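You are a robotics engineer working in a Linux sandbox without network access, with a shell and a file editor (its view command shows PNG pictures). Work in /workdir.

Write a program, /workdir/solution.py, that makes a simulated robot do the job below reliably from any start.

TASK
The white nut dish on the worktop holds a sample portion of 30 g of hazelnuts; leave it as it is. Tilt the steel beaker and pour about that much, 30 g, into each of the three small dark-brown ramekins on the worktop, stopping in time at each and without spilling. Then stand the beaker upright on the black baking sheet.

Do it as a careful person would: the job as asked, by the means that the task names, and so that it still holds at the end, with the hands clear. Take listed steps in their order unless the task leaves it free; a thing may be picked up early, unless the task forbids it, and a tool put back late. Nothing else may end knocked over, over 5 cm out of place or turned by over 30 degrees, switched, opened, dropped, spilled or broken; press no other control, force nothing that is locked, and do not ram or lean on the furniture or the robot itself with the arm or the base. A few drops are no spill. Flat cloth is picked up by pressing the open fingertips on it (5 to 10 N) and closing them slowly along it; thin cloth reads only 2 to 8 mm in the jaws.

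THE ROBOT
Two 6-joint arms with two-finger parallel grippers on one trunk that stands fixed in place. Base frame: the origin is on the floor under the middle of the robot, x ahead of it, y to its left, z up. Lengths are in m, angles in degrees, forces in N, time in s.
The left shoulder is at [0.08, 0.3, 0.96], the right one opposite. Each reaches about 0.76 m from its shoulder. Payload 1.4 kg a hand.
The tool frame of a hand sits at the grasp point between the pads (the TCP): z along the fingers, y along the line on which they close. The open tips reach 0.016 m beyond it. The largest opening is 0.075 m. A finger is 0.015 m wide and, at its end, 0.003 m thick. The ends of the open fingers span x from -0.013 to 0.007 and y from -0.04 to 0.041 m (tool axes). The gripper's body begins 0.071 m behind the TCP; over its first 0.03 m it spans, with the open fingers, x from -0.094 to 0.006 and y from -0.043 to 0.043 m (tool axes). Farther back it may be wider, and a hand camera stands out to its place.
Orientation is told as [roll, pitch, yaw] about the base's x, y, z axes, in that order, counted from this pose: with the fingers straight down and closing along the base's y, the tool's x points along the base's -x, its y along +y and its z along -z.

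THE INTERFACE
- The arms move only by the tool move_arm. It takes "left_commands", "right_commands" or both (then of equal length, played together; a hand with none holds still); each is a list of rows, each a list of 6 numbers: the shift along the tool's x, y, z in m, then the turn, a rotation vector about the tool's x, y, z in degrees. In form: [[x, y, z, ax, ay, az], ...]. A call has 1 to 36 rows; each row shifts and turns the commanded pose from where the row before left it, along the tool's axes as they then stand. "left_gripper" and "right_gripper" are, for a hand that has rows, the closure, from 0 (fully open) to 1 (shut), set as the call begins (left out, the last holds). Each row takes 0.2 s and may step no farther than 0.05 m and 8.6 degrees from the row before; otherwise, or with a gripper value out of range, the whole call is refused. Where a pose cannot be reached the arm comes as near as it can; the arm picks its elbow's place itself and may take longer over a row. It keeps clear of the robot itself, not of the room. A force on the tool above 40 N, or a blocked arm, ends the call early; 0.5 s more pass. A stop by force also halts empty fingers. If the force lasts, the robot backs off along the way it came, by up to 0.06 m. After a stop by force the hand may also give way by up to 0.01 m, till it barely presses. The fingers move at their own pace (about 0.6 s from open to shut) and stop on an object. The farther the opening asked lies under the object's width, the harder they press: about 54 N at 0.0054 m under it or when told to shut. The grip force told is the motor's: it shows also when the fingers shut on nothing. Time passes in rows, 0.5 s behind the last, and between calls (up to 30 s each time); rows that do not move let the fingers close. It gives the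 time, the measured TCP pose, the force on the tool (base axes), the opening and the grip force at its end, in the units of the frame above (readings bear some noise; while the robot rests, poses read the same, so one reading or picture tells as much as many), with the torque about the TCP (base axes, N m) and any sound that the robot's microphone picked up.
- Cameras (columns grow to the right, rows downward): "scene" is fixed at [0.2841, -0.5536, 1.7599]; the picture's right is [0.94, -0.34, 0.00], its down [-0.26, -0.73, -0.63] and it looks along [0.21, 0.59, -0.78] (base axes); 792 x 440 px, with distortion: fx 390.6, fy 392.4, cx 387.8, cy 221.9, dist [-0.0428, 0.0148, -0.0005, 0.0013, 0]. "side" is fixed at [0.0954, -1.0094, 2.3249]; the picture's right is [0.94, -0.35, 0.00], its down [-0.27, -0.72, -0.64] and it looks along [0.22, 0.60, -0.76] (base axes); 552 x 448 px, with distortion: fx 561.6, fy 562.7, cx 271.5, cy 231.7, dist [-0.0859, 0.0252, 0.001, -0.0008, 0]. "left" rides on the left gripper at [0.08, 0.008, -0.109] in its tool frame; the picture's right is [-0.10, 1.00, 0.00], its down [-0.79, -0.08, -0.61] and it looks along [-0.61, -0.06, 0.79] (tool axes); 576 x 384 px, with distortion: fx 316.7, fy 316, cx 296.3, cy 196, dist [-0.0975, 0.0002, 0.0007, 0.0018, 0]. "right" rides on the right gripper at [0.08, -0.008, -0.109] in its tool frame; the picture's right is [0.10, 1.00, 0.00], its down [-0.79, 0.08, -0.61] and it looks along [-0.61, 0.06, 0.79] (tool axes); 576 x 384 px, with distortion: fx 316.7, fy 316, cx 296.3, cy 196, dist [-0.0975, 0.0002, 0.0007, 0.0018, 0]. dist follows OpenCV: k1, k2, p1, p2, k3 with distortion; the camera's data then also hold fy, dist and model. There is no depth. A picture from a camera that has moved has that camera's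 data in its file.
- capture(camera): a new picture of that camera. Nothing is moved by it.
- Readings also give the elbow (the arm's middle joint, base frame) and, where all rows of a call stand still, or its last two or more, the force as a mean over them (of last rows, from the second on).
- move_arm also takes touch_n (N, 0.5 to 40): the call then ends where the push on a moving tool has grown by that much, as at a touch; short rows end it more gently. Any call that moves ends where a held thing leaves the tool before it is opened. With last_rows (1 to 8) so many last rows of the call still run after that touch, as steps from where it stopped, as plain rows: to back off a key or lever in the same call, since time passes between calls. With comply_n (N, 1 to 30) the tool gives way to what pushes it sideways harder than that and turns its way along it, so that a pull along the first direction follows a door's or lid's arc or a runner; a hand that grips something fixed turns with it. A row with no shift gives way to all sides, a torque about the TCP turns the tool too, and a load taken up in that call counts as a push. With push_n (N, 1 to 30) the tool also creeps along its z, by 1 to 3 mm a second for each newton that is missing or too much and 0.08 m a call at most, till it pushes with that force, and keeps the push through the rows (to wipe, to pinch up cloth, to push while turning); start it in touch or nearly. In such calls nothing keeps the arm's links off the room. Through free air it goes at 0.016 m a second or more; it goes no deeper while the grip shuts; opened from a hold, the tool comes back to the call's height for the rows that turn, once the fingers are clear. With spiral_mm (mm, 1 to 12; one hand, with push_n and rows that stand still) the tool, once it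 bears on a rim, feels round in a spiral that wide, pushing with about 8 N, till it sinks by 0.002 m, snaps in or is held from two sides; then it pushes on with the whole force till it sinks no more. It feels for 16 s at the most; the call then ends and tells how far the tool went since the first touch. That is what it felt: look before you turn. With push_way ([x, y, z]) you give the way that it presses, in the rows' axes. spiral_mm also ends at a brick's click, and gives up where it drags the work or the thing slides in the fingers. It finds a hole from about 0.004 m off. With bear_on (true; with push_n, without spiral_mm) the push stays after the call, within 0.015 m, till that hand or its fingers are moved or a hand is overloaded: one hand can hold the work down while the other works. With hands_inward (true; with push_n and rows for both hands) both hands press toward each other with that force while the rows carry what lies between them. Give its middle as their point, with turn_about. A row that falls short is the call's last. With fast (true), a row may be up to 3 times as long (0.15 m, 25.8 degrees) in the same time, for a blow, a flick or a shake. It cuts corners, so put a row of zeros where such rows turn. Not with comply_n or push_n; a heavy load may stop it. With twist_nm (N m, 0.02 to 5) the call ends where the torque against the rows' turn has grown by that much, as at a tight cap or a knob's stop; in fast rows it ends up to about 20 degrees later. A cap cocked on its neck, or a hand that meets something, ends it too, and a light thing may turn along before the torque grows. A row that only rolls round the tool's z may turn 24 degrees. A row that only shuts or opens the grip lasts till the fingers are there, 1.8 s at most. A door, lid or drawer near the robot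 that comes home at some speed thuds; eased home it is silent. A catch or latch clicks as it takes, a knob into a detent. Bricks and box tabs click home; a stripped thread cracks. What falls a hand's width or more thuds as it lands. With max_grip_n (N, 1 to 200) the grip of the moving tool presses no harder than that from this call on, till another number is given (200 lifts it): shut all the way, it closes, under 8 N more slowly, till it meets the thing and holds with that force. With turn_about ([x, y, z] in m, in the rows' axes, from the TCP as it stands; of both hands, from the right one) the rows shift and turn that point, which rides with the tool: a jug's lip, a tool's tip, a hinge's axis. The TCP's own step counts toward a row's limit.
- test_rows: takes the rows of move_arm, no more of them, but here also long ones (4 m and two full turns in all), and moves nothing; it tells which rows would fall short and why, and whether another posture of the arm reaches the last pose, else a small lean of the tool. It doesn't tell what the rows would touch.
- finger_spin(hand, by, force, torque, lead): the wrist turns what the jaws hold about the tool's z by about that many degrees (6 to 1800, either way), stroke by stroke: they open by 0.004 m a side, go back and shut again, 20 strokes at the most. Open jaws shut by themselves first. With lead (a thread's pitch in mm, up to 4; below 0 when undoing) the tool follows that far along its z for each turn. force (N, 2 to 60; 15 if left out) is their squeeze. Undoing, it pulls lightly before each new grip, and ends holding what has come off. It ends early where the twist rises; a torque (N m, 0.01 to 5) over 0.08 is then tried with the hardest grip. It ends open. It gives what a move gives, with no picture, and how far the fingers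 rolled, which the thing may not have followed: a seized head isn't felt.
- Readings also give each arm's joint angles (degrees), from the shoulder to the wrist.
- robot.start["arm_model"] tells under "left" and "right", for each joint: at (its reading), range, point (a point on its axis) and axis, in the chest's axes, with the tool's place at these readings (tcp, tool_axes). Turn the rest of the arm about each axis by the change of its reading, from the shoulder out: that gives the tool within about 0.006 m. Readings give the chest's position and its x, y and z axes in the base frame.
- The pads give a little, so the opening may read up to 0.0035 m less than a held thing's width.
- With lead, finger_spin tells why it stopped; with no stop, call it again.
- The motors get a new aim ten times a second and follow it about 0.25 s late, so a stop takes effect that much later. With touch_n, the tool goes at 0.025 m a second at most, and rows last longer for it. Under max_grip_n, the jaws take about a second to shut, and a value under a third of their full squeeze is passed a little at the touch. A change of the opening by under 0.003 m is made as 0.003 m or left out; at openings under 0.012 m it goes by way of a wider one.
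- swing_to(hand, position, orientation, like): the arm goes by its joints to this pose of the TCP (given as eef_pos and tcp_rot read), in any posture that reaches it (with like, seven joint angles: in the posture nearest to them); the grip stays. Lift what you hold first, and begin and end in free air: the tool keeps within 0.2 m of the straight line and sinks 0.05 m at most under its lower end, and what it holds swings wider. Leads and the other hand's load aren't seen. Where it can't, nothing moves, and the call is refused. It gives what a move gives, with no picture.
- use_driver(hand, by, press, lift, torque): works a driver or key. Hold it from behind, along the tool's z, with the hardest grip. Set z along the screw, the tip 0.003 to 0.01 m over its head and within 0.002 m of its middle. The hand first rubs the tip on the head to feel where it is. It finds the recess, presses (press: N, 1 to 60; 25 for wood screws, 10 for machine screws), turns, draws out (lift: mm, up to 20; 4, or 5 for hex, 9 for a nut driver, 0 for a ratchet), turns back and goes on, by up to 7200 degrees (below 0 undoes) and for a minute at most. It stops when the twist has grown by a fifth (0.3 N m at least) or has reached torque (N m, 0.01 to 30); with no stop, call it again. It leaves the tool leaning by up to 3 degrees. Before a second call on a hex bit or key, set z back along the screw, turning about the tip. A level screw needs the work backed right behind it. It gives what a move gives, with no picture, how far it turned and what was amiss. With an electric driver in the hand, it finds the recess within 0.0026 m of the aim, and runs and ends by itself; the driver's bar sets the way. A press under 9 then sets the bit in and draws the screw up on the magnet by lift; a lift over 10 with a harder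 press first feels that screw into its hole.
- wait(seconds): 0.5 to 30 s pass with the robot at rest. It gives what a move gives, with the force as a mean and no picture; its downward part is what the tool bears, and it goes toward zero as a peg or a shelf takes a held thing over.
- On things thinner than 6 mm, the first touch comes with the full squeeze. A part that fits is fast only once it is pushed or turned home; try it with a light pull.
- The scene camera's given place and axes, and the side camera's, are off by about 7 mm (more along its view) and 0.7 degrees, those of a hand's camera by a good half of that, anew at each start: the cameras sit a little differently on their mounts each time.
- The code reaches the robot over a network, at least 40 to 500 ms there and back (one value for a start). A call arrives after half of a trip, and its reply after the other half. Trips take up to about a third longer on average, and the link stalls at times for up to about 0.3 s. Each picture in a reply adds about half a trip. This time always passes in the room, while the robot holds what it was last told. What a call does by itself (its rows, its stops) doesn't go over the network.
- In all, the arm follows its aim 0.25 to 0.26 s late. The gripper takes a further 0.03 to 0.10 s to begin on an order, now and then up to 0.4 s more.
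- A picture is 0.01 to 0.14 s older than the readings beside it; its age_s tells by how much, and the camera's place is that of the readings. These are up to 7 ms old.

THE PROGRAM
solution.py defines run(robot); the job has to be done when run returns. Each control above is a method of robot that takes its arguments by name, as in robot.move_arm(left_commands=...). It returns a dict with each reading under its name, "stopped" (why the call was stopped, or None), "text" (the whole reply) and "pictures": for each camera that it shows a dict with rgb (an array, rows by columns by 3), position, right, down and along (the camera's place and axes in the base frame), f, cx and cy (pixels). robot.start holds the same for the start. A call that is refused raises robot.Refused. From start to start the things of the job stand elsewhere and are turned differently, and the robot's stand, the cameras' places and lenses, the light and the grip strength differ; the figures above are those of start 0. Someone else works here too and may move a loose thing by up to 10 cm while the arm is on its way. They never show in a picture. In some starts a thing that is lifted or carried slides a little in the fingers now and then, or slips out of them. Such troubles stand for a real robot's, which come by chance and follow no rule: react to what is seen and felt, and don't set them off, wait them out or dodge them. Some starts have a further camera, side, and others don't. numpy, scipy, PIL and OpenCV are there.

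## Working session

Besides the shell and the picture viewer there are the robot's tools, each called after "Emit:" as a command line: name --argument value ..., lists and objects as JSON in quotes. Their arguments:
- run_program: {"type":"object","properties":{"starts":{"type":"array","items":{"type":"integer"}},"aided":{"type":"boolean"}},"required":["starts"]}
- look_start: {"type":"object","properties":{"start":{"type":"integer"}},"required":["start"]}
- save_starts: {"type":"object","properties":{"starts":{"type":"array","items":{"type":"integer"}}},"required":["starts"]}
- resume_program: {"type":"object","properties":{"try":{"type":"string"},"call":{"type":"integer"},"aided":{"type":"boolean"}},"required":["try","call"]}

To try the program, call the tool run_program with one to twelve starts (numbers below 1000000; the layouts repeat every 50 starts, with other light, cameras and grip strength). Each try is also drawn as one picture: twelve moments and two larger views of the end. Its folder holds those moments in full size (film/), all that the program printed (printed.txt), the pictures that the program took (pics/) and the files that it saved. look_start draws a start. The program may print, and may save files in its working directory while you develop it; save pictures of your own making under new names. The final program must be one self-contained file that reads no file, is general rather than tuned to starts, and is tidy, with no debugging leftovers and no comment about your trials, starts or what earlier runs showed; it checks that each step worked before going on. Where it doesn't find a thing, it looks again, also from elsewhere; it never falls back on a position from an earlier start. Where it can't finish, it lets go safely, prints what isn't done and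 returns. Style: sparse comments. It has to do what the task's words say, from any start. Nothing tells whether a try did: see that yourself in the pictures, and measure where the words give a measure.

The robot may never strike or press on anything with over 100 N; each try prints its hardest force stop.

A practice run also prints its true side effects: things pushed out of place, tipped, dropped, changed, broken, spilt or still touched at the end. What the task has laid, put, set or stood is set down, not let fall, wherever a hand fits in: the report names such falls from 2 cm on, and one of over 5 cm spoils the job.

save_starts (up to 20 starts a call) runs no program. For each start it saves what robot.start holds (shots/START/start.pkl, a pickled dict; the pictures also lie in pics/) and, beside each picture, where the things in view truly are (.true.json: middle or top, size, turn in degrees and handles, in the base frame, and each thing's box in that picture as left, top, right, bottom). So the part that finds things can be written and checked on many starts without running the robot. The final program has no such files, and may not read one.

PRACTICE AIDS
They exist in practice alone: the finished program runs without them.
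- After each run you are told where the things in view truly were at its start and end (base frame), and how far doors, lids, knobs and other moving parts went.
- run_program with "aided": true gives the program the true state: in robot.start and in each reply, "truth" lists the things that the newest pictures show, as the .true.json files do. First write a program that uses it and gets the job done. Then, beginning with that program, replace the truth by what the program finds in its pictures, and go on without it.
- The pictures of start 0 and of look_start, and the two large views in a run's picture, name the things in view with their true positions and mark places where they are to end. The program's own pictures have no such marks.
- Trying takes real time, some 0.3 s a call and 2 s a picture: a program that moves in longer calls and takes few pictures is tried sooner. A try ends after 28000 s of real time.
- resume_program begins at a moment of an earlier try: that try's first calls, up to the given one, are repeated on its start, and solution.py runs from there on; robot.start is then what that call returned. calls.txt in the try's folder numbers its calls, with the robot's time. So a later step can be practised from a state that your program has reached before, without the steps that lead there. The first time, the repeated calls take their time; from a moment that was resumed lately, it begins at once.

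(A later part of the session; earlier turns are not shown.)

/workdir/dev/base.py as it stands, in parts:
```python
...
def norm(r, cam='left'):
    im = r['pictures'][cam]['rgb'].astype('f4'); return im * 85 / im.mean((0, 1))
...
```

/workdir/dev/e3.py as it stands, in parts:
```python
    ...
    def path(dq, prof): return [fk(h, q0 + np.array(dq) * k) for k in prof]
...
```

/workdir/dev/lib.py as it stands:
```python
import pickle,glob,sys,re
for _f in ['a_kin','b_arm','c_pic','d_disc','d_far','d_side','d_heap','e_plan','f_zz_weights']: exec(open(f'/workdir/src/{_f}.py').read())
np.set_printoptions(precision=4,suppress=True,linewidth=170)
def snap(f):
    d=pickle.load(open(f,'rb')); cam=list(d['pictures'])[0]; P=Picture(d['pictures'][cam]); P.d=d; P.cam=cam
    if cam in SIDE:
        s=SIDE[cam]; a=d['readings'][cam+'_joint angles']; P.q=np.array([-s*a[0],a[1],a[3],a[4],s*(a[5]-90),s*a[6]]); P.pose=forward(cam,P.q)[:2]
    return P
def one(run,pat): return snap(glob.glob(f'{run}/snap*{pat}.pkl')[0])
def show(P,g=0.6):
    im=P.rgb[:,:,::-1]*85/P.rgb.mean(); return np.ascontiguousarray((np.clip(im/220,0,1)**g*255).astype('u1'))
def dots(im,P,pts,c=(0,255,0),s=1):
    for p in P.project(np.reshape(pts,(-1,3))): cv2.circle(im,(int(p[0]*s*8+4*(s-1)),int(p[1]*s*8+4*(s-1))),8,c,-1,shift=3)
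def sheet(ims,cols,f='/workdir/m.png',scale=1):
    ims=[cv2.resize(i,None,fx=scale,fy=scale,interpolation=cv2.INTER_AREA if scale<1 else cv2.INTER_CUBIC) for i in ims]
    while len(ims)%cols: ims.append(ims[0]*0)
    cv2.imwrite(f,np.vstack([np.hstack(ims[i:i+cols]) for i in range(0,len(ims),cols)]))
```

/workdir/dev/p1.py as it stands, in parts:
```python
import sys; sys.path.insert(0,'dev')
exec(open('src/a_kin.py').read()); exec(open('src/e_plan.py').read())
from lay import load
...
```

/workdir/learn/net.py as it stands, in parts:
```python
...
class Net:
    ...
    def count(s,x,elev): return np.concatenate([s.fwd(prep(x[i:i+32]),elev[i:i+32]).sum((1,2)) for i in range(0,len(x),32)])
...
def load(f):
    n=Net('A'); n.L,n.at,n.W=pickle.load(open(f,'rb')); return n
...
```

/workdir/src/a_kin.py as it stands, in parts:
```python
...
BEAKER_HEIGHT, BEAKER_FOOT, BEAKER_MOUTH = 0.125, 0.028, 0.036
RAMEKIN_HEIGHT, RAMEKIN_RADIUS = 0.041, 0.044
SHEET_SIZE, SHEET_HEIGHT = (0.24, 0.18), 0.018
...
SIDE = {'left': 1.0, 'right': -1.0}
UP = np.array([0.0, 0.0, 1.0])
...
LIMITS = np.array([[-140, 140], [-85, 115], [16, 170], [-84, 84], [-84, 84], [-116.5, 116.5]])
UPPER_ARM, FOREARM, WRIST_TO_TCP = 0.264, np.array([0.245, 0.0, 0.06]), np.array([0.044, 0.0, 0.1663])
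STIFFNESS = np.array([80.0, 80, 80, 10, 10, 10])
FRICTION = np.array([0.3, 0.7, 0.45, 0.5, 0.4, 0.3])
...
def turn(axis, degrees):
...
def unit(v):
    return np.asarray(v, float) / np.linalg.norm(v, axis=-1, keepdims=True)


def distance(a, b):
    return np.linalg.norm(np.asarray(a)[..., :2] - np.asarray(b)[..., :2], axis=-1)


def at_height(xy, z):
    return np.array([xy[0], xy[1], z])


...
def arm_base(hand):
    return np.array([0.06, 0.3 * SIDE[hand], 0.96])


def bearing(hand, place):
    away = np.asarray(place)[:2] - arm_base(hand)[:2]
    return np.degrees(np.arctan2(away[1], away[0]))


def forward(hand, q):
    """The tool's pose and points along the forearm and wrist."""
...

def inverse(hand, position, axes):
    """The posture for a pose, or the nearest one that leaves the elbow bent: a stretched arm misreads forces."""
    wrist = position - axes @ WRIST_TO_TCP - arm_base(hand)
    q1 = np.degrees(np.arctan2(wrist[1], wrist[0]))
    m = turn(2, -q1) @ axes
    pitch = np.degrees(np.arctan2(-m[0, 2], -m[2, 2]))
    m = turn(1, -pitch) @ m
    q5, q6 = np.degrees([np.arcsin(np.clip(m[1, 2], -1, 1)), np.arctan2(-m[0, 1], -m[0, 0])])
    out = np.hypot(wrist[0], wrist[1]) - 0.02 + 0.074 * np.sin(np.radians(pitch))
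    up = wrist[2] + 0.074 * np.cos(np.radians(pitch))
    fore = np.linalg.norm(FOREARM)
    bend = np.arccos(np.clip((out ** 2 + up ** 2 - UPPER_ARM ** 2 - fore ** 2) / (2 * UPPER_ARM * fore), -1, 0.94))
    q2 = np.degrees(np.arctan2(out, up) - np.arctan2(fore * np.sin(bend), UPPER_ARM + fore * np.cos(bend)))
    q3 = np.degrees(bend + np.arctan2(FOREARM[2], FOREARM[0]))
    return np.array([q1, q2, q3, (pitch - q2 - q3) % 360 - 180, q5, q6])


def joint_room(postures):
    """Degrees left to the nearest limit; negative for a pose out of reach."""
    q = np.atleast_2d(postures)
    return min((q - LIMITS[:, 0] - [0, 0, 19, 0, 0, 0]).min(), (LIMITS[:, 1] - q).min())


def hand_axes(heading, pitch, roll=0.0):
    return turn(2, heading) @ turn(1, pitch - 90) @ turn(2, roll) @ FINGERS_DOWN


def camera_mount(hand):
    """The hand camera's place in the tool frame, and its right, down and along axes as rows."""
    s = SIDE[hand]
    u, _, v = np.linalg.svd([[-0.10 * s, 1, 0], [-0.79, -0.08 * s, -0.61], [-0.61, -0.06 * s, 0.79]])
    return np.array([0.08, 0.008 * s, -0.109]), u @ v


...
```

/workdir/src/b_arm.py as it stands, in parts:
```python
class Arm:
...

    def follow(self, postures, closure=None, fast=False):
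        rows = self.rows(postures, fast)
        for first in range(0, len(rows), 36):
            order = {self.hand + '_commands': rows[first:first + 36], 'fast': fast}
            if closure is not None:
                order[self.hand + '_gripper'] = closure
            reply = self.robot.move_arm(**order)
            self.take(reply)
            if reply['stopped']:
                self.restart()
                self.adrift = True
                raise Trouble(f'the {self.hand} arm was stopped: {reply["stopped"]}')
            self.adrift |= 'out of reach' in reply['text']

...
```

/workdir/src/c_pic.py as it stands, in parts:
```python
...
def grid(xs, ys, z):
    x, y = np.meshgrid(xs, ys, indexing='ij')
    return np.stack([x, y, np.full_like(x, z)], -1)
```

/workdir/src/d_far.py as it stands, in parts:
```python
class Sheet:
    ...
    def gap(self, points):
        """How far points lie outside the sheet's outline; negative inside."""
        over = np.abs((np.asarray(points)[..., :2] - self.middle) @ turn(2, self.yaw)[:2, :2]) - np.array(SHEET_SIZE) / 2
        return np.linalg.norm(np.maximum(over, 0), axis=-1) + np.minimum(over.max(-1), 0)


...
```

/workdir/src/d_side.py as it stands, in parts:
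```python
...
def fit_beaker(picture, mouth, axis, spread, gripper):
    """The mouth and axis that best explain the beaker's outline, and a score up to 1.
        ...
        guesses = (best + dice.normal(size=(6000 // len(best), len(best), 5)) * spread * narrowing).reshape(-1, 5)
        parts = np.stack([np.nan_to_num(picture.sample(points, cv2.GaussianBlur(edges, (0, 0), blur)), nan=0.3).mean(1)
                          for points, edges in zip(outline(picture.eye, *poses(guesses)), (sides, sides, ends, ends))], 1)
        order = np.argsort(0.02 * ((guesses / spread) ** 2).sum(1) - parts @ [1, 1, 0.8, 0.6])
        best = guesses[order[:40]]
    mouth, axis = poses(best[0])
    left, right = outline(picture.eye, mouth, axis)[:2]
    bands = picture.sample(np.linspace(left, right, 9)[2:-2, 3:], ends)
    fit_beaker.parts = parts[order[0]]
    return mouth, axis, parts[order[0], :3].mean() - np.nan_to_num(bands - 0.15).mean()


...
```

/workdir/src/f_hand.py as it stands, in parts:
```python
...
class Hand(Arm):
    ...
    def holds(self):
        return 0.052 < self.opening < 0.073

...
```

```bash
cd /workdir && cat dev/lay.py dev/p2.py dev/seq.py; python dev/lay.py | tail -45
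```

```text
import json,pickle,numpy as np,os
def load():
    out={}
    for s in sorted(int(d) for d in os.listdir('/workdir/shots')):
        f=f'/workdir/shots/{s}/start.pkl'
        if not os.path.exists(f): continue
        st=pickle.load(open(f,'rb')); T={}
        for c in st['pictures']:
            for t in json.load(open(f'/workdir/shots/{s}/pics/000_{c}.true.json'))['things']: T[(t['name'],tuple(t['centre']))]=t
        g=lambda n:[t for t in T.values() if t['name']==n]
        hx=[t['handles'][0] for t in T.values() if t['name']=='bowl cupboard drawer']
        out[s]=dict(st=st,beaker=g('steel beaker'),ram=g('ramekin'),sheet=g('small baking sheet'),dish=g('nut dish'),handle=hx,all=list(T.values()))
    return out
if __name__=='__main__':
    for s,L in load().items():
        d=lambda p,y:np.hypot(p[0]-.06,p[1]-y)
        b=L['beaker'][0]['centre']; sh=L['sheet'][0]
        print(f"{s:2d} cam",np.round(L['st']['pictures']['scene']['position'],2),'B(%.2f,%.2f) R%.2f L%.2f'%(b[0],b[1],d(b,-.3),d(b,.3)),'|',' '.join('(%.2f,%5.2f)R%.2f L%.2f'%(*r['centre'][:2],d(r['centre'],-.3),d(r['centre'],.3)) for r in sorted(L['ram'],key=lambda r:r['centre'][1])),'| S(%.2f,%.2f) %4d'%(*sh['centre'][:2],sh['yaw']),'H',np.round(L['handle'][0][:2],2) if L['handle'] else None)
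exec(open('/workdir/dev/lib.py').read()); sys.path.insert(0,'dev'); from lay import load
import time
def reach(f):
    for d in np.arange(.85,.4,-.004):
        if f(np.array([.06+d,-.3,0])): return round(float(d),3)
for rise in (-.02,0,.02,.04):
    z=lambda p,h:p+(TOP+h+rise)*UP; far=np.array([[5,5.]])
    print(rise,'grip',[reach(lambda p:approach('right',Grip(s),z(p,.125),far)[1]>0) for s in (0,.35,.7,1,1.1)],'view',[reach(lambda p:bool(looking_postures('right',Grip(0),z(p,.041),[k])[0])) for k in (28,22,16,10,4)],'pour',reach(lambda p:pouring_stance('right',Grip(0),z(p,.041),96)[1]>0))
for k in (28,22,16,10,4):
    t=np.array([.6,-.3,.961]); p,R,_=forward('right',looking_posture('right',Grip(0),t,k)); e=p+R@camera_mount('right')[0]-t; print(k,np.degrees(np.arcsin(unit(e)[2])).round(),(p-t).round(3),end=' | ')
print()
for s,L in load().items():
    rams=np.array([r['centre'][:2] for r in L['ram']]); S=Sheet(L['sheet'][0]['centre'],L['sheet'][0]['yaw']); m=at_height(L['beaker'][0]['centre'],1.045); t=time.time()
    g,hd,room=choose_grip('right',m,rams,S); ok=[can_fill('right',at_height(r,.961)) for r in rams]; o='%d s%.2f r%.3f n%d'%(s,g.stretch,room,sum(ok))
    try: p,h=relay_spot('right',g,'left',1.045,rams,S); o+=' (%.2f,%.2f) L%.2f %.3f own %.3f'%(p[0],p[1],distance(p,arm_base('left')),*relay_spot.most)
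    except Trouble: o+=' NONE'
    print(o+('' if all(can_fill('left',at_height(r,.961)) for r,k in zip(rams,ok) if not k) else ' LEFT?'),end=' | ' if s%2 else '\n')
print(time.time()-t)
exec(open('/workdir/dev/lib.py').read())
run=sys.argv[1]; ims=[]
for n in eval(sys.argv[2]):
    P=snap(glob.glob(f'/workdir/runs/{run}/snap_{n:03d}*')[0]); im=show(P)
    if P.d.get('grip') is not None and P.cam in SIDE:
        m,a=P.d['grip']; p,R=P.pose
        pass
        mo,ax,sc=fit_beaker(P,p+R@m,R@a,np.array([0.005, 0.002, 0.006, 0.09, 0.035]),np.zeros(P.rgb.shape[:2],bool))
        for pts in outline(P.eye,mo,ax): dots(im,P,pts[::3],(0,0,255))
        print(n,'open %.1f'%(1000*P.d['readings'][P.cam+'_opening']),(m*1000).round(1),a.round(2),'fit',(R.T@(mo-p)*1000).round(1),(R.T@ax).round(2),round(sc,2))
    cv2.putText(im,str(n),(5,25),0,.8,(0,255,255),2); ims.append(cv2.resize(im,(576,384)))
sheet(ims,3,scale=float(sys.argv[3]) if len(sys.argv)>3 else .75)
 0 cam [ 0.28 -0.55  1.76] B(0.70,-0.04) R0.69 L0.72 | (0.52, 0.04)R0.58 L0.53 (0.65, 0.10)R0.71 L0.62 (0.48, 0.29)R0.72 L0.42 | S(0.64,-0.27)  164 H [0.42 0.3 ]
 1 cam [ 0.41 -0.61  1.81] B(0.71,-0.10) R0.68 L0.77 | (0.48, 0.07)R0.56 L0.48 (0.67, 0.10)R0.73 L0.65 (0.64, 0.26)R0.81 L0.58 | S(0.61,-0.32)   88 H [0.42 0.3 ]
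 2 cam [ 0.18 -0.49  1.76] B(0.72,-0.06) R0.70 L0.75 | (0.51, 0.15)R0.64 L0.47 (0.73, 0.19)R0.83 L0.68 (0.67, 0.32)R0.87 L0.61 | S(0.62,-0.25)  164 H [0.47 0.35]
 3 cam [ 0.34 -0.82  1.61] B(0.58,-0.15) R0.54 L0.69 | (0.47,-0.03)R0.49 L0.52 (0.62, 0.03)R0.65 L0.62 (0.52, 0.20)R0.68 L0.47 | S(0.56,-0.35)   94 H [0.37 0.25]
 4 cam [0.07 0.39 1.77] B(0.68,-0.16) R0.63 L0.77 | (0.43,-0.04)R0.45 L0.50 (0.62, 0.04)R0.65 L0.62 (0.48, 0.16)R0.62 L0.44 | S(0.46,-0.28)  110 H [0.37 0.25]
 5 cam [ 0.22 -0.57  1.79] B(0.77,-0.08) R0.74 L0.80 | (0.52, 0.03)R0.56 L0.53 (0.72, 0.11)R0.78 L0.69 (0.59, 0.24)R0.76 L0.53 | S(0.71,-0.34)  154 H [0.47 0.25]
 6 cam [-0.01 -0.55  1.72] B(0.61,-0.03) R0.61 L0.64 | (0.46, 0.01)R0.51 L0.50 (0.63, 0.12)R0.71 L0.60 (0.43, 0.24)R0.66 L0.37 | S(0.47,-0.28)    0 H [0.37 0.25]
 7 cam [0.24 0.86 1.91] B(0.64,-0.16) R0.59 L0.74 | (0.46,-0.11)R0.44 L0.58 (0.62, 0.03)R0.65 L0.62 (0.47, 0.08)R0.56 L0.47 | S(0.61,-0.39) -153 H [0.37 0.2 ]
 9 cam [0.25 0.52 1.73] B(0.64,0.03) R0.66 L0.64 | (0.51, 0.05)R0.57 L0.52 (0.62, 0.18)R0.74 L0.58 (0.49, 0.23)R0.68 L0.44 | S(0.60,-0.21) -174 H [0.37 0.35]
10 cam [ 0.43 -0.8   1.61] B(0.58,-0.12) R0.55 L0.67 | (0.44, 0.01)R0.49 L0.47 (0.57, 0.05)R0.62 L0.57 (0.45, 0.25)R0.67 L0.39 | S(0.40,-0.31)   85 H [0.32 0.25]
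12 cam [ 0.14 -0.57  1.72] B(0.73,-0.11) R0.70 L0.79 | (0.47, 0.01)R0.52 L0.50 (0.67, 0.07)R0.71 L0.65 (0.61, 0.22)R0.76 L0.55 | S(0.55,-0.29)   -4 H [0.42 0.3 ]
13 cam [ 0.55 -0.8   1.69] B(0.80,-0.07) R0.78 L0.83 | (0.53, 0.05)R0.58 L0.53 (0.71, 0.09)R0.76 L0.68 (0.56, 0.21)R0.71 L0.50 | S(0.68,-0.36)   78 H [0.47 0.25]
14 cam [0.12 0.6  2.1 ] B(0.65,-0.10) R0.62 L0.71 | (0.52,-0.04)R0.53 L0.57 (0.66, 0.01)R0.68 L0.66 (0.51, 0.17)R0.66 L0.47 | S(0.58,-0.30)  -46 H [0.42 0.3 ]
15 cam [0.45 0.55 1.78] B(0.78,-0.02) R0.77 L0.79 | (0.61, 0.07)R0.66 L0.60 (0.73, 0.19)R0.83 L0.68 (0.54, 0.29)R0.76 L0.48 | S(0.61,-0.25)   23 H [0.47 0.35]
16 cam [ 0.19 -0.63  1.77] B(0.58,-0.16) R0.54 L0.69 | (0.52,-0.01)R0.55 L0.56 (0.66, 0.04)R0.69 L0.66 (0.49, 0.21)R0.67 L0.43 | S(0.65,-0.34)  163 H [0.42 0.25]
17 cam [ 0.18 -1.38  2.09] B(0.60,-0.07) R0.58 L0.65 | (0.42, 0.05)R0.50 L0.43 (0.56, 0.14)R0.67 L0.53 (0.41, 0.27)R0.67 L0.35 | S(0.57,-0.30)  140 H [0.32 0.3 ]
18 cam [ 0.48 -0.9   1.9 ] B(0.75,0.02) R0.76 L0.75 | (0.58, 0.12)R0.67 L0.55 (0.77, 0.18)R0.86 L0.72 (0.59, 0.26)R0.78 L0.54 | S(0.71,-0.20)  167 H [0.52 0.4 ]
19 cam [ 0.23 -0.62  1.71] B(0.71,-0.11) R0.68 L0.77 | (0.52, 0.02)R0.56 L0.54 (0.66, 0.10)R0.72 L0.63 (0.62, 0.24)R0.78 L0.57 | S(0.65,-0.32)    7 H [0.47 0.25]
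20 cam [ 0.4  -0.69  1.73] B(0.64,-0.07) R0.62 L0.68 | (0.46, 0.01)R0.51 L0.49 (0.56, 0.15)R0.67 L0.52 (0.39, 0.17)R0.58 L0.35 | S(0.48,-0.25)    6 H [0.32 0.3 ]
21 cam [0.34 0.43 1.86] B(0.76,-0.14) R0.72 L0.83 | (0.63,-0.01)R0.63 L0.65 (0.66, 0.12)R0.73 L0.62 (0.61, 0.24)R0.77 L0.56 | S(0.53,-0.35)   -6 H [0.42 0.25]
22 cam [0.17 0.7  2.02] B(0.68,-0.07) R0.66 L0.72 | (0.48, 0.09)R0.58 L0.47 (0.62, 0.15)R0.72 L0.58 (0.50, 0.30)R0.74 L0.44 | S(0.61,-0.31) -177 H [0.37 0.3 ]
23 cam [ 0.25 -0.78  1.68] B(0.69,-0.10) R0.66 L0.74 | (0.45,-0.02)R0.48 L0.50 (0.63, 0.04)R0.66 L0.63 (0.47, 0.21)R0.65 L0.42 | S(0.54,-0.35)   53 H [0.37 0.25]
24 cam [ 0.14 -0.54  1.81] B(0.71,-0.12) R0.67 L0.77 | (0.50,-0.04)R0.52 L0.56 (0.62, 0.04)R0.65 L0.62 (0.57, 0.19)R0.70 L0.52 | S(0.50,-0.31) -178 H [0.37 0.25]
25 cam [ 0.26 -1.41  2.09] B(0.53,-0.15) R0.49 L0.65 | (0.48, 0.00)R0.52 L0.52 (0.62, 0.09)R0.68 L0.60 (0.51, 0.24)R0.70 L0.45 | S(0.55,-0.36)   90 H [0.42 0.25]
26 cam [-0.05 -0.66  2.03] B(0.62,0.04) R0.66 L0.62 | (0.49, 0.08)R0.58 L0.49 (0.62, 0.22)R0.77 L0.57 (0.44, 0.27)R0.68 L0.38 | S(0.61,-0.27) -172 H [0.37 0.35]
27 cam [0.13 0.43 1.77] B(0.58,-0.16) R0.54 L0.70 | (0.43,-0.03)R0.46 L0.50 (0.56, 0.11)R0.64 L0.53 (0.43, 0.17)R0.60 L0.40 | S(0.51,-0.34)   -2 H [0.32 0.25]
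28 cam [ 0.5  -1.01  1.95] B(0.60,-0.08) R0.58 L0.66 | (0.47,-0.06)R0.48 L0.55 (0.63, 0.08)R0.69 L0.62 (0.52, 0.12)R0.62 L0.49 | S(0.56,-0.33) -104 H [0.37 0.25]
29 cam [ 0.2  -1.08  1.89] B(0.61,-0.21) R0.56 L0.75 | (0.57,-0.08)R0.55 L0.63 (0.69, 0.06)R0.72 L0.67 (0.56, 0.13)R0.66 L0.53 | S(0.59,-0.41)    2 H [0.42 0.2 ]
30 cam [0.29 0.45 1.81] B(0.72,-0.09) R0.69 L0.77 | (0.49, 0.01)R0.53 L0.52 (0.65, 0.09)R0.71 L0.63 (0.53, 0.16)R0.66 L0.49 | S(0.65,-0.30) -172 H [0.42 0.3 ]
31 cam [ 0.17 -0.48  1.76] B(0.76,-0.00) R0.76 L0.76 | (0.56, 0.08)R0.63 L0.55 (0.71, 0.16)R0.80 L0.66 (0.58, 0.25)R0.76 L0.53 | S(0.66,-0.25)  -52 H [0.52 0.3 ]
32 cam [ 0.47 -0.84  1.58] B(0.65,-0.13) R0.61 L0.73 | (0.50, 0.01)R0.53 L0.53 (0.62, 0.16)R0.72 L0.58 (0.49, 0.22)R0.67 L0.44 | S(0.46,-0.26)    3 H [0.37 0.35]
33 cam [ 0.12 -0.67  1.72] B(0.71,-0.16) R0.66 L0.80 | (0.49,-0.13)R0.47 L0.61 (0.67,-0.04)R0.66 L0.69 (0.50, 0.12)R0.61 L0.47 | S(0.57,-0.35) -159 H [0.42 0.2 ]
34 cam [0.09 0.41 1.76] B(0.74,-0.14) R0.70 L0.81 | (0.47,-0.02)R0.50 L0.53 (0.63, 0.05)R0.66 L0.62 (0.48, 0.16)R0.62 L0.44 | S(0.64,-0.38)   -2 H [0.42 0.25]
35 cam [ 0.55 -0.87  1.56] B(0.72,-0.08) R0.70 L0.76 | (0.51,-0.01)R0.53 L0.55 (0.68, 0.11)R0.74 L0.65 (0.52, 0.21)R0.69 L0.47 | S(0.62,-0.34)  -11 H [0.47 0.25]
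36 cam [ 0.04 -0.72  2.05] B(0.72,-0.06) R0.71 L0.76 | (0.55, 0.07)R0.61 L0.54 (0.68, 0.15)R0.77 L0.64 (0.48, 0.27)R0.71 L0.42 | S(0.56,-0.31) -102 H [0.42 0.3 ]
37 cam [ 0.41 -0.63  1.74] B(0.69,0.00) R0.70 L0.70 | (0.48, 0.06)R0.55 L0.49 (0.61, 0.14)R0.70 L0.57 (0.45, 0.27)R0.69 L0.39 | S(0.54,-0.25)   35 H [0.37 0.35]
38 cam [0.1  0.48 1.72] B(0.66,-0.10) R0.63 L0.72 | (0.54,-0.03)R0.55 L0.58 (0.61, 0.09)R0.68 L0.59 (0.49, 0.22)R0.68 L0.44 | S(0.51,-0.35)  154 H [0.37 0.25]
39 cam [ 0.12 -0.58  1.74] B(0.60,-0.03) R0.61 L0.63 | (0.48, 0.08)R0.57 L0.48 (0.63, 0.17)R0.73 L0.58 (0.49, 0.26)R0.71 L0.43 | S(0.54,-0.32)   95 H [0.37 0.3 ]
```

```bash
cd /workdir && for s in 22 26; do echo == $s; cut -c1-220 runs/020_start$s/printed.txt | head -24; done
```

```text
== 22
FINE (0.022, 0.5)
far c4 [[488,87],[506,297],[624,154]] [685,-69] [620,-310]
pick right c20 [689,-54,1038] stretch 0.00 rise 0.005 load 0.24 o63.7 sw-0 [-36,-13]
fill 2 r c43 :0 83:0 84.5:3 4 85.5:6 6 86.5:14 16 20 20 87:29 o63.5 sw-3 [-36,-11]
fill 0 r c65 :0 86:1 87.5:1 89:6 6 90:9 11 90.5:13 14 91:12 91.5:13 o61.0 sw8 [-56,-14]
put right c75 [501,-120,1050] [6,-2,-2] o61.0 sw8 [-56,-14]
   !! 90 stopped in row 5 (left hand): the held thing left the tool; the commanded pose is now the measured one
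Looking again: the left arm was stopped: stopped in row 5 (left hand): the held thing left the tool; the commanded pose is now the measured one.
far c95 [[487,87],[506,297],[623,154]] [489,-124] [620,-310]
Looking again: the beaker is not where it was seen.
far c101 [[487,87],[506,297],[623,154]] [489,-124] [620,-310]
Looking again: the beaker is not where it was seen.
far c107 [[487,87],[506,297],[623,154]] [489,-124] [620,-310]
   !! 120 stopped in row 5 (left hand): the held thing left the tool; the commanded pose is now the measured one
Looking again: the left arm was stopped: stopped in row 5 (left hand): the held thing left the tool; the commanded pose is now the measured one.
far c125 [[487,87],[506,297],[623,154]] [483,-109] [620,-310]
pick left c138 [484,-113,1053] stretch 0.00 rise 0.010 load 0.24 o63.7 sw-0 [-38,-13]
fill 0 l c186 :14 86:15 86.5:14 87:14 87.5:14 88:14 88.5:13 89:13 89.5:14 90:13 90.5:13 91:13 91.5:13 92:14 92.5:14 93:15 93.5:15 94:16 94.5:15 95:19 18 95.5:19 96:17 96.5:17 o60.2 sw12 [-67,-32]
put left c195 [506,-135,1055] [-5,-9,2] o60.2 sw12 [-67,-32]
   !! 207 stopped in row 5 (left hand): the held thing left the tool; the commanded pose is now the measured one
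Looking again: the left arm was stopped: stopped in row 5 (left hand): the held thing left the tool; the commanded pose is now the measured one.
far c212 [[488,87],[506,297],[623,154]] [518,-135] [620,-310]
Looking again: the beaker is not where it was seen.
far c218 [[488,87],[506,297],[623,154]] [518,-135] [620,-310]
== 26
FINE (0.012, 0.5)
far c4 [[445,263],[632,219],[500,80]] [631,36] [620,-275]
pick left c16 [627,33,1051] stretch 0.00 rise 0.010 load 0.30 o69.0 sw-0 [-34,-13]
fill 1 l c55 :2 83:2 84.5:1 86:2 87:1 88.5:2 89.5:8 8 90.5:8 91.5:12 14 92:13 92.5:13 93:13 93.5:15 94:20 21 94.5:21 95:31 o61.5 sw6 [-56,-21]
fill 2 l c65 :0 94:5 9 10 94.5:9 o60.9 sw11 [-58,-29]
put left c74 [458,-75,1055] [0,-5,3] o60.9 sw11 [-58,-29]
pick right c91 [473,-65,1042] stretch 0.00 rise 0.003 load 0.26 o68.0 sw0 [-38,-15]
fill 2 r c125 :9 86:10 86.5:10 87:10 87.5:10 88:10 88.5:10 89:10 89.5:10 90:9 90.5:10 91:10 91.5:10 92:10 92.5:10 93:10 93.5:10 o61.9 sw18 [-29,-29]
put right c135 [477,-75,1048] [-3,-2,-3] o61.9 sw18 [-29,-29]
pick right c147 [485,-69,1041] stretch 0.00 rise 0.003 load 0.26 o63.6 sw0 [-39,-12]
fill 2 r c195 :10 86:10 86.5:9 87:10 87.5:10 88:10 88.5:10 89:10 89.5:10 90:10 90.5:10 91:10 91.5:10 92:10 92.5:12 93:11 93.5:10 94:11 94.5:11 95:11 95.5:11 96:11 96.5:11 o60.9 sw18 [-51,-32]
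put right c204 [477,-75,1048] [13,7,-3] o60.9 sw18 [-51,-32]
pick right c219 [500,-60,1042] stretch 0.00 rise 0.002 load 0.28 o63.2 sw1 [-40,-15]
fill 2 r c241 :11 86:11 86.5:11 87:11 87.5:12 88:11 88.5:11 89:11 89.5:11 90:11 90.5:11 o60.9 sw16 [-53,-30]
put right c250 [477,-75,1047] [3,-3,-2] o60.9 sw16 [-53,-30]
pick right c265 [491,-71,1042] stretch 0.00 rise 0.002 load 0.19 o63.2 sw-0 [-40,-15]
fill 2 r c281 :11 86:11 86.5:11 87:11 87.5:11 88:10 88.5:11 89:12 o60.9 sw13 [-51,-27]
put right c291 [477,-75,1047] [13,6,-3] o60.9 sw13 [-51,-27]
pick right c301 [500,-62,1042] stretch 0.00 rise 0.003 load 0.21 o63.2 sw-0 [-38,-14]
fill 2 r c327 :11 86:12 86.5:11 87:11 87.5:11 88:11 88.5:11 89:11 89.5:11 90:10 90.5:11 91:12 91.5:12 o60.9 sw16 [-52,-31]
put right c336 [477,-75,1048] [7,4,-3] o60.9 sw16 [-52,-31]
pick right c349 [495,-63,1042] stretch 0.00 rise 0.003 load 0.24 o63.2 sw-0 [-38,-13]
fill 2 r c391 :11 86:11 86.5:11 87:11 87.5:11 88:11 88.5:11 89:11 89.5:12 90:11 90.5:11 91:11 91.5:12 92:11 92.5:11 93:11 93.5:12 94:11 94.5:11 95:11 95.5:11 o60.9 sw15 [-51,-28]
put right c400 [478,-75,1048] [8,4,-2] o60.9 sw15 [-51,-28]
```

```bash
cd /workdir && ls runs/020_start22 | grep -v snap | head; sed -n 86,92p runs/020_start22/calls.txt | cut -c1-260; for s in 2 21 19 9; do echo == $s; cut -c1-200 runs/020_start$s/printed.txt | head -14; done
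```

```text
calls.txt
film
film.png
pics
printed.txt
solution.py
86 172.9 s move_arm
87 173.8 s move_arm
88 175.2 s move_arm
89 176.7 s move_arm
90 179.2 s move_arm
91 181.4 s move_arm
92 182.4 s swing_to
== 2
FINE (0.012, 0.5)
far c4 [[500,151],[663,321],[728,193]] [713,-57] [620,-255]
pick right c20 [726,-47,1034] stretch 0.05 rise -0.001 load 0.19 o67.2 sw0 [-40,-13]
fill 0 r c65 :0 83:0 84.5:2 3 85.5:4 86.5:5 87.5:6 88.5:6 89.5:12 13 90:14 90.5:15 91:16 91.5:17 92:15 92.5:16 93:17 93.5:19 94:21 21 94.5:22 95:24 o62.2 sw21 [-39,-36]
put right c74 [525,-45,1044] [0,10,-2] o62.2 sw21 [-39,-36]
pick left c88 [529,-44,1054] stretch 0.00 rise 0.010 load 0.22 o68.6 sw-1 [-37,-14]
fill 0 l c143 :22 85:20 85.5:22 86:20 86.5:20 87:21 87.5:22 88:23 88.5:21 89:22 89.5:21 90:22 90.5:19 91:23 23 91.5:24 92:25 92.5:24 93:24 93.5:26 26 94:27 o63.0 sw4 [-37,-17]
fill 2 l c173 :0 93.5:0 95:0 96.5:0 98:5 8 15 15 98.5:16 99:16 99.5:18 15 100:16 100.5:20 20 o60.8 sw14 [-55,-33]
put left c182 [528,-30,1055] [4,-11,0] o60.8 sw14 [-55,-33]
pick left c196 [536,-42,1055] stretch 0.00 rise 0.011 load 0.26 o63.8 sw-0 [-38,-13]
fill 2 l c210 :20 86:21 86.5:23 20 87:22 87.5:31 o61.9 sw5 [-48,-19]
fill 1 l c216 :0 86.5:0 88:1 o60.8 sw8 [-57,-26]
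put left c225 [528,-30,1056] [-2,-7,-1] o60.8 sw8 [-57,-26]
pick left c237 [531,-38,1054] stretch 0.00 rise 0.009 load 0.31 o63.6 sw0 [-37,-13]
== 21
FINE (0.022, 0.5)
far c4 [[615,234],[627,-15],[658,121]] [750,-146] [510,-340]
pick right c18 [769,-136,1051] stretch 0.40 rise 0.016 load 0.23 o68.8 sw-0 [-28,-3]
put right c27 [633,-105,1061] [10,7,2] o68.8 sw-0 [-28,-3]
   !! 41 stopped in row 5 (left hand): the held thing left the tool; the commanded pose is now the measured one
Looking again: the left arm was stopped: stopped in row 5 (left hand): the held thing left the tool; the commanded pose is now the measured one.
far c46 [[617,234],[630,-15],[658,120]] [614,-106] [510,-340]
pick left c59 [629,-107,1047] stretch 0.00 rise -0.002 load 0.20 o62.7 sw0 [-42,-13]
fill 1 l c75 :0 83:0 84.5:0 86:0 87.5:0 89:4 4 o60.4 sw4 [-63,-23]
put left c84 [623,-120,1043] [-5,-8,2] o60.4 sw4 [-63,-23]
pick left c94 [626,-130,1047] stretch 0.10 rise -0.001 load 0.31 o63.5 sw-0 [-36,-10]
fill 1 l c120 :4 83:4 84:4 85:4 86:4 87:5 88:6 89:6 90:6 91:6 92:7 93:10 10 o60.4 sw7 [-60,-25]
put left c129 [623,-105,1044] [-2,-6,1] o60.4 sw7 [-60,-25]
pick left c140 [630,-114,1046] stretch 0.00 rise -0.001 load 0.32 o63.1 sw-0 [-39,-13]
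== 19
FINE (0.012, 0.5)
far c4 [[525,12],[631,244],[666,104]] [714,-117] [650,-325]
pick right c18 [720,-102,1048] stretch 0.00 rise 0.012 load 0.31 o68.5 sw-0 [-38,-14]
fill 0 r c66 :0 83:0 84.5:1 86:5 9 9 86.5:11 87:12 87.5:13 88:14 88.5:15 89:14 89.5:14 90:14 90.5:14 91:16 91.5:19 19 92:21 21 92.5:21 93:24 30 o63.3 sw1 [-38,-6]
fill 2 r c83 :0 92:5 6 93:13 17 19 93.5:20 94:28 o62.3 sw4 [-44,-13]
put right c93 [537,-150,1057] [3,1,-6] o62.3 sw4 [-44,-13]
   !! 104 stopped in row 5 (left hand): the held thing left the tool; the commanded pose is now the measured one
Looking again: the left arm was stopped: stopped in row 5 (left hand): the held thing left the tool; the commanded pose is now the measured one.
   !! 105 stopped in row 1 (left hand): the held thing left the tool; the commanded pose is now the measured one
Giving up: the left arm was stopped: stopped in row 1 (left hand): the held thing left the tool; the commanded pose is now the measured one.
Estimated portions: 30 g, 0 g, 28 g
Not done: 1 of the ramekins lack their portion.
Not done: the beaker is not known to stand on the baking sheet.
end c106 real 838
== 9
FINE (0.022, 0.5)
far c4 [[486,226],[506,47],[617,179]] [632,24] [595,-210]
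pick right c15 [646,24,1026] stretch 0.00 rise -0.013 load 0.36 o66.2 sw0 [-41,-14]
fill 0 r c46 :0 83:0 84.5:0 86:2 87.5:3 88.5:3 89.5:9 9 90:12 15 22 22 90.5:21 91:24 32 o61.6 sw-1 [-58,-12]
fill 2 r c48  o61.6 sw1 [-57,-13]
fill 1 r c58 :0 90:3 3 91:7 7 o60.8 sw7 [-64,-20]
put right c67 [617,-45,1032] [-2,-2,3] o60.8 sw7 [-64,-20]
pick left c81 [605,-47,1046] stretch 0.00 rise 0.010 load 0.16 o63.7 sw0 [-41,-16]
fill 1 l c110 :7 86:6 87:7 88:7 89:10 10 89.5:11 90:16 16 90.5:16 91:18 91.5:21 30 o61.2 sw10 [-51,-34]
fill 2 l c128 :0 90.5:1 92:10 10 92.5:10 93:14 14 93.5:16 16 o60.8 sw9 [-57,-36]
put left c137 [592,-30,1055] [-2,9,-1] o60.8 sw9 [-57,-36]
pick left c151 [599,-20,1047] stretch 0.00 rise 0.012 load 0.35 o63.7 sw0 [-38,-14]
fill 2 l c173 :15 88:17 88.5:16 89:16 89.5:14 90:15 90.5:16 91:17 91.5:23 39 o61.6 sw4 [-51,-30]
put left c182 [607,-30,1057] [2,9,-1] o61.6 sw4 [-51,-30]
```

```bash
cd /workdir && mkdir -p old && cp -r src old/src_020 && python - <<'E'
import re
def sub(f, a, b, n=1):
    s=open(f).read(); assert s.count(a)>=1, (f,a); open(f,'w').write(s.replace(a,b) if n==0 else s.replace(a,b,n))
A='src/a_kin.py'
sub(A,"STIFFNESS =","BENT, STRETCHED = 20.0, 11.0\nSTIFFNESS =")
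sub(A,"def inverse(hand, position, axes):","def inverse(hand, position, axes, least_bend=BENT):")
sub(A,"""    bend = np.arccos(np.clip((out ** 2 + up ** 2 - UPPER_ARM ** 2 - fore ** 2) / (2 * UPPER_ARM * fore), -1, 0.94))
""","""    cosine = (out ** 2 + up ** 2 - UPPER_ARM ** 2 - fore ** 2) / (2 * UPPER_ARM * fore)
    bend = np.arccos(np.clip(cosine, -1, np.cos(np.radians(least_bend))))
""")
sub(A,"def hand_axes(",'''def shortfall(hand, position, axes):
    """How far a pose lies beyond the arm's reach; 1 where a joint's limit is in the way."""
    q = inverse(hand, position, axes)
    if np.any((q < LIMITS[:, 0]) | (q > LIMITS[:, 1])):
        return 1.0
    return round(float(np.linalg.norm(forward(hand, q)[0] - position)), 4)


def hand_axes(''')
B='src/b_arm.py'
sub(B,"def follow(self, postures, closure=None, fast=False):","def follow(self, postures, closure=None, fast=False, **options):")
sub(B,"'fast': fast}","'fast': fast, **options}")
sub('src/d_side.py',"    fit_beaker.parts = parts[order[0]]\n","")
E
cat > src/e_plan.py <<'E'


# Planning.

STANDOFF = 0.065
FIRM_STRETCH, ENOUGH_ROOM = 0.35, 0.006
LIP_ABOVE_RIM, LIP_BEFORE_MIDDLE = 0.030, 0.010
LOOKING_TILT = 76.0


class Grip:
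    """Where the beaker's mouth and axis lie in the tool frame.

    A stretch of 0 is the firmest grip; toward 1 the hand is flatter, higher and reaches farther."""

    def __init__(self, stretch):
        self.stretch, self.pitch = stretch, 20 - 22 * stretch
        self.opening, self.misfits = 2 * BEAKER_MOUTH, 0
        axes = hand_axes(0, self.pitch)
        self.axis = axes.T @ UP
        self.mouth = axes.T @ [0.01 * stretch, 0, 0.041 - 0.032 * stretch]

    @property
    def depth(self):
        return self.mouth @ self.axis

    @property
    def swing(self):
        return np.degrees(np.arcsin(-self.axis[2])) - self.pitch

    def upright(self, mouth, heading):
        """The tool's pose with the beaker upright, as far as the camera stays clear of the worktop."""
        axes = hand_axes(heading, np.clip(self.pitch + self.swing, (self.depth - 0.013) / 0.0019, 42))
        return mouth - BEAKER_HEIGHT * UP - axes @ (self.mouth - BEAKER_HEIGHT * self.axis), axes

    def axes_for(self, hand, heading, pitch, tilt):
        g, p = np.radians([self.pitch, pitch])
        roll = np.arccos((np.cos(np.radians(tilt)) - np.sin(g) * np.sin(p)) / (np.cos(g) * np.cos(p)))
        return hand_axes(heading, pitch, -SIDE[hand] * np.degrees(roll))


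def standing_posture(hand, grip, mouth, heading, up=0.0, back=0.0):
    position, axes = grip.upright(mouth, heading)
    return inverse(hand, position + up * UP - back * axes[:, 2], axes, STRETCHED if grip.stretch >= 1 else BENT)


def looking_postures(hand, grip, target, pitches, away=0.22):
    """Postures within reach that roll the hand so that its camera looks down at the target, past what it holds."""
    eye, camera = camera_mount(hand)
    sight = eye + away * unit(np.array([-SIDE[hand] * 0.6, -0.22, 1]) @ camera)
    heading, postures = bearing(hand, target), []
    for pitch in pitches:
        axes = grip.axes_for(hand, heading, pitch, LOOKING_TILT) if grip else hand_axes(heading, pitch, -SIDE[hand] * 90)
        postures.append(inverse(hand, target - axes @ sight, axes))
    return [q for q in postures if joint_room(q) > 0], postures[-1]


def looking_posture(hand, grip, target, pitch=28, away=0.22):
    reached, flattest = looking_postures(hand, grip, target, range(pitch, 2, -2), away)
    return reached[0] if reached else flattest


def pouring_posture(hand, grip, rim, stance, tilt, ahead=0.0):
    slant, pitch = stance
    axes = grip.axes_for(hand, bearing(hand, rim) + SIDE[hand] * slant, pitch, tilt)
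    axis = axes @ grip.axis
    lip = rim + LIP_ABOVE_RIM * UP + (ahead - LIP_BEFORE_MIDDLE) * unit(axis * [1, 1, 0])
    return inverse(hand, lip + BEAKER_MOUTH * unit(UP - axis[2] * axis) - axes @ grip.mouth, axes)


def pouring_stance(hand, grip, rim, tilt):
    """The slant and pitch of the hand that leave the joints most room around this tilt, and that room."""
    def room(stance):
        return joint_room([pouring_posture(hand, grip, rim, stance, tilt + more, ahead)
                           for more, ahead in ((-20, -0.012), (8, -0.012), (8, 0.01))])

    best = max(itertools.product(range(-5, 51, 5), (2, 6, 10, 14)),
               key=lambda stance: min(room(stance), 4) - 0.03 * abs(stance[0] - 15) - 0.1 * abs(stance[1] - 10))
    return best, room(best)


def can_fill(hand, rim):
    return pouring_stance(hand, Grip(0), rim, 96)[1] > 0 and bool(looking_postures(hand, Grip(0), rim, [16])[0])


def approach(hand, grip, mouth, ramekins, sheet=None):
    """The heading on which the camera, which hangs low behind the fingers, has most room; and that room.

    The room is negative where the camera would touch something or the hand would fall short."""
    def room(heading):
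        position, axes = grip.upright(mouth, heading)
        way = position - np.outer([0, 0.04, 0.08], axes[:, 2])
        low = way + axes @ [0.084, 0, -0.117] - (0.018 + mouth[2] - BEAKER_HEIGHT) * UP
        beside = distance(low[:, None], ramekins).min(1) - RAMEKIN_RADIUS
        rooms = [np.maximum(0.6 * (beside - 0.02), low[:, 2] - RAMEKIN_HEIGHT)]
        if sheet:
            rooms.append(np.maximum(0.6 * (sheet.gap(low) - 0.02), low[:, 2] - SHEET_HEIGHT))
        short = max(shortfall(hand, point, axes) for point in (way[0] + 0.01 * UP, way[-1]))
        return 2 * min(np.min(rooms), 0) - short if short else min(np.min(rooms), 0.025)

    straight = bearing(hand, mouth)
    best = max(straight + np.arange(-40, 41, 8), key=lambda heading: room(heading) - 1e-4 * abs(heading - straight))
    return best, room(best)


def choose_grip(hand, mouth, ramekins, sheet):
    """The firmest grip that reaches the beaker, its heading and its room."""
    options = []
    for stretch in np.linspace(0, 1, 21):
        options.append((Grip(stretch), *approach(hand, Grip(stretch), mouth, ramekins, sheet)))
        if options[-1][2] > ENOUGH_ROOM:
            break
    return max(options, key=lambda option: option[2])


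def free_room(spots, ramekins, sheet):
    """The room around the foot of a beaker that stands at these places."""
    beside = distance(spots[:, None], ramekins).min(1) - RAMEKIN_RADIUS - 0.004
    return np.minimum(beside, sheet.gap(spots)) - BEAKER_FOOT


def nearer_spot(mouth, heading, ramekins, sheet):
    """A place nearer to the hand that the beaker can be drawn to just above the worktop."""
    def way(aside):
        return mouth - np.outer([0.03, 0.05, 0.075], turn(2, heading + aside)[:, 0])

    return way(max(range(-45, 46, 15), key=lambda a: min(free_room(way(a), ramekins, sheet).min(), 0.03) - 1e-4 * abs(a)))[-1]


def relay_spot(giver, grip, taker, height, ramekins, sheet):
    """A free place between the ramekins and the sheet where one hand can stand the beaker and one can take it."""
    spots = grid(np.arange(ramekins[:, 0].min(), 0.72, 0.015), np.arange(-0.3, 0.2, 0.015), height).reshape(-1, 3)
    own = free_room(spots, ramekins, sheet)
    reach = np.maximum(distance(spots, arm_base(giver)), distance(spots, arm_base(taker)))
    between = (spots[:, 1] < ramekins[:, 1].min() + 0.02) & (spots[:, 1] > sheet.middle[1] - 0.1)
    worth = np.where(between & (own > 0.015), 0.5 * np.minimum(own, 0.05) - 0.25 * np.maximum(reach - 0.66, 0), -1)
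    best, most = None, 0.0
    for k in np.argsort(-worth):
        if worth[k] <= most:
            break
        heading, room = approach(giver, grip, spots[k], ramekins, sheet)
        room = min(worth[k], room, approach(taker, Grip(0.15), spots[k], ramekins, sheet)[1])
        if room > most:
            best, most = (spots[k], heading), room
    return best


def sheet_spot(hand, grip, sheet, height, ramekins):
    """The place nearest the sheet's middle at which the hand can stand the beaker, and its heading."""
    inward = unit(arm_base(hand)[:2] - sheet.middle)
    for nearer in np.arange(0, 0.07, 0.01):
        spot = at_height(sheet.middle + nearer * inward, height)
        heading, room = approach(hand, grip, spot, ramekins)
        if room > 0 and sheet.gap(spot) < -0.05:
            return spot, heading
    return None
E
cat > dev/p3.py <<'E'
exec(open('/workdir/dev/lib.py').read()); sys.path.insert(0,'dev'); from lay import load
import time
for s,L in load().items():
    rams=np.array([r['centre'][:2] for r in L['ram']]); S=Sheet(L['sheet'][0]['centre'],L['sheet'][0]['yaw']); m=at_height(L['beaker'][0]['centre'],1.045); t=time.time(); o='%d'%s
    for h in 'right','left':
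        g,hd,room=choose_grip(h,m,rams,S); o+=' %s s%.2f r%.3f'%(h[0],g.stretch,room)
        if h=='right' and g.stretch>.35:
            p=nearer_spot(m,hd,rams,S); o+=' ->(%.2f %.2f) own %.3f s%.2f'%(*p[:2],free_room(p[None],rams,S)[0],choose_grip(h,p,rams,S)[0].stretch)
    for dep,sw in (.041,0),(.075,5),(.07,22):
        g=Grip(0); ax=hand_axes(0,20+sw); g.axis=ax.T@UP; g.mouth=ax.T@[0,0,dep]
        o+=' '+''.join('-+'[relay_spot(a,g,b,1.045,rams,S) is not None] for a,b in (('right','left'),('left','left'),('left','right'),('right','right')))+'-+'[sheet_spot('right',g,S,1.045,rams) is not None]
    print(o,'%.1f'%(time.time()-t))
E
python dev/p3.py
```

```text
0 r s0.00 r0.025 l s0.75 r0.016 +++++ +++++ +++++ 0.3
1 r s0.00 r0.025 l s1.00 r0.011 +++++ +++++ +++++ 0.2
2 r s0.00 r0.025 l s0.65 r0.025 +++++ +++++ +++++ 0.2
3 r s0.00 r0.025 l s0.00 r0.015 +++++ +++++ +++++ 0.4
4 r s0.00 r0.013 l s1.00 r-0.004 +++++ +++++ +++++ 6.7
5 r s0.50 r0.025 ->(0.70 -0.11) own 0.081 s0.00 l s1.00 r-0.038 +++++ +++++ +++++ 0.3
6 r s0.00 r0.024 l s0.00 r0.020 +++++ +++++ +++++ 1.4
7 r s0.00 r0.025 l s0.55 r0.015 +++++ +++++ +--++ 3.0
9 r s0.00 r0.023 l s0.00 r0.007 +++++ +++++ +++++ 1.4
10 r s0.00 r0.025 l s0.00 r0.025 +++++ +++++ +++++ 0.3
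12 r s0.00 r0.025 l s1.00 r-0.024 +++++ +++++ +++++ 0.2
13 r s1.00 r-0.010 ->(0.73 -0.09) own 0.111 s0.00 l s1.00 r-0.060 +++++ +++++ +++++ 0.3
14 r s0.00 r0.012 l s0.35 r0.009 +++++ +++++ +++++ 1.5
15 r s1.00 r-0.002 ->(0.71 -0.05) own 0.047 s0.00 l s1.00 r-0.029 +++++ +++++ +++++ 0.3
16 r s0.00 r0.025 l s0.00 r0.025 +++++ +++++ +++++ 0.2
17 r s0.00 r0.025 l s0.00 r0.025 +++++ +++++ +++++ 0.1
18 r s0.95 r0.009 ->(0.68 -0.01) own 0.057 s0.00 l s0.80 r0.012 +++++ +++++ +++++ 0.4
19 r s0.00 r0.025 l s1.00 r-0.015 +++++ +++++ +++++ 0.3
20 r s0.00 r0.022 l s0.00 r0.012 +++++ +++++ +++++ 4.2
21 r s0.15 r0.025 l s1.00 r-0.063 +++++ +--++ +--++ 1.3
22 r s0.00 r0.025 l s0.25 r0.008 +++++ +++++ +++++ 0.2
23 r s0.00 r0.025 l s1.00 r0.005 +++++ +++++ +++++ 0.3
24 r s0.00 r0.025 l s1.00 r-0.013 +++++ +++++ +++++ 1.5
25 r s0.00 r0.025 l s0.00 r0.025 +++++ +++++ +++++ 0.1
26 r s0.00 r0.025 l s0.00 r0.013 +++++ +++++ +++++ 0.1
27 r s0.00 r0.025 l s0.10 r0.010 +++++ +++++ +++++ 0.1
28 r s0.00 r0.014 l s0.00 r0.011 +++++ +++++ +++++ 4.1
29 r s0.00 r0.025 l s0.75 r0.012 +++++ +--++ +--++ 1.7
30 r s0.00 r0.025 l s1.00 r-0.008 +++++ +++++ +++++ 0.2
31 r s0.95 r0.018 ->(0.69 -0.03) own 0.046 s0.00 l s1.00 r-0.007 +++++ +++++ +++++ 0.3
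32 r s0.00 r0.017 l s0.50 r0.009 +++++ +++++ +++++ 4.6
33 r s0.00 r0.014 l s1.00 r-0.029 +++++ +--++ +--++ 1.4
34 r s0.00 r0.025 l s1.00 r-0.043 +++++ +++++ +++++ 0.4
35 r s0.00 r0.025 l s0.95 r0.009 +++++ +++++ +++++ 0.4
36 r s0.05 r0.025 l s1.00 r0.013 +++++ +++++ +++++ 0.3
37 r s0.00 r0.025 l s0.35 r0.009 +++++ +++++ +++++ 0.2
38 r s0.00 r0.025 l s1.00 r0.003 +++++ +++++ +++++ 0.4
39 r s0.00 r0.025 l s0.00 r0.025 +++++ +++++ +++++ 0.2
```

```bash
cd /workdir && sed -i 's/best, most = None, 0.0/best, most = None, -0.015/' src/e_plan.py && cat > dev/p4.py <<'E'
exec(open('/workdir/dev/lib.py').read()); sys.path.insert(0,'dev'); from lay import load
import time
LL=load()
for s in 7,21,29,33,4,28,13:
    L=LL[s]; rams=np.array([r['centre'][:2] for r in L['ram']]); S=Sheet(L['sheet'][0]['centre'],L['sheet'][0]['yaw']); t=time.time(); o='%d'%s
    for dep,sw in (.041,0),(.06,5),(.075,5),(.07,22):
        g=Grip(0); ax=hand_axes(0,20+sw); g.axis=ax.T@UP; g.mouth=ax.T@[0,0,dep]
        r=relay_spot('left',g,'left',1.045,rams,S)
        o+=' | None' if r is None else ' | (%.2f %.2f) %.3f own %.3f'%(*r[0][:2],approach('left',g,r[0],rams,S)[1],free_room(r[0][None],rams,S)[0])
    print(o,'%.1f'%(time.time()-t), 'dish',np.round(L['dish'][0]['centre'][:2],2) if L['dish'] else None)
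import collections
c=collections.Counter(t['name'] for L in LL.values() for t in L['all'] if t['centre'][2]>.9 and t['centre'][2]<1.1 and .35<t['centre'][0]<.9 and -.55<t['centre'][1]<.55); print(c)
E
python dev/p4.py
```

```text
7 | (0.46 -0.24) 0.025 own 0.051 | (0.46 -0.24) 0.025 own 0.051 | (0.46 -0.22) 0.021 own 0.036 | None 1.9 dish None
21 | (0.61 -0.13) 0.025 own 0.045 | (0.61 -0.12) 0.025 own 0.030 | None | None 1.8 dish None
29 | (0.56 -0.19) 0.025 own 0.043 | (0.56 -0.18) 0.025 own 0.028 | None | None 2.5 dish None
33 | (0.60 -0.12) 0.022 own 0.029 | (0.60 -0.12) 0.022 own 0.029 | (0.49 -0.22) -0.014 own 0.022 | None 1.1 dish None
4 | (0.61 -0.10) 0.021 own 0.068 | (0.61 -0.10) 0.021 own 0.068 | (0.61 -0.07) 0.021 own 0.039 | (0.55 -0.04) 0.021 own 0.035 0.7 dish None
28 | (0.59 -0.04) 0.018 own 0.045 | (0.59 -0.04) 0.019 own 0.045 | (0.59 -0.04) 0.017 own 0.045 | (0.58 -0.04) 0.021 own 0.031 1.0 dish None
13 | (0.53 -0.12) 0.025 own 0.093 | (0.53 -0.12) 0.025 own 0.093 | (0.53 -0.12) 0.025 own 0.093 | (0.53 -0.10) 0.025 own 0.078 0.1 dish None
Counter({'ramekin': 114, 'steel beaker': 38, 'small baking sheet': 38, 'nut dish': 2})
```

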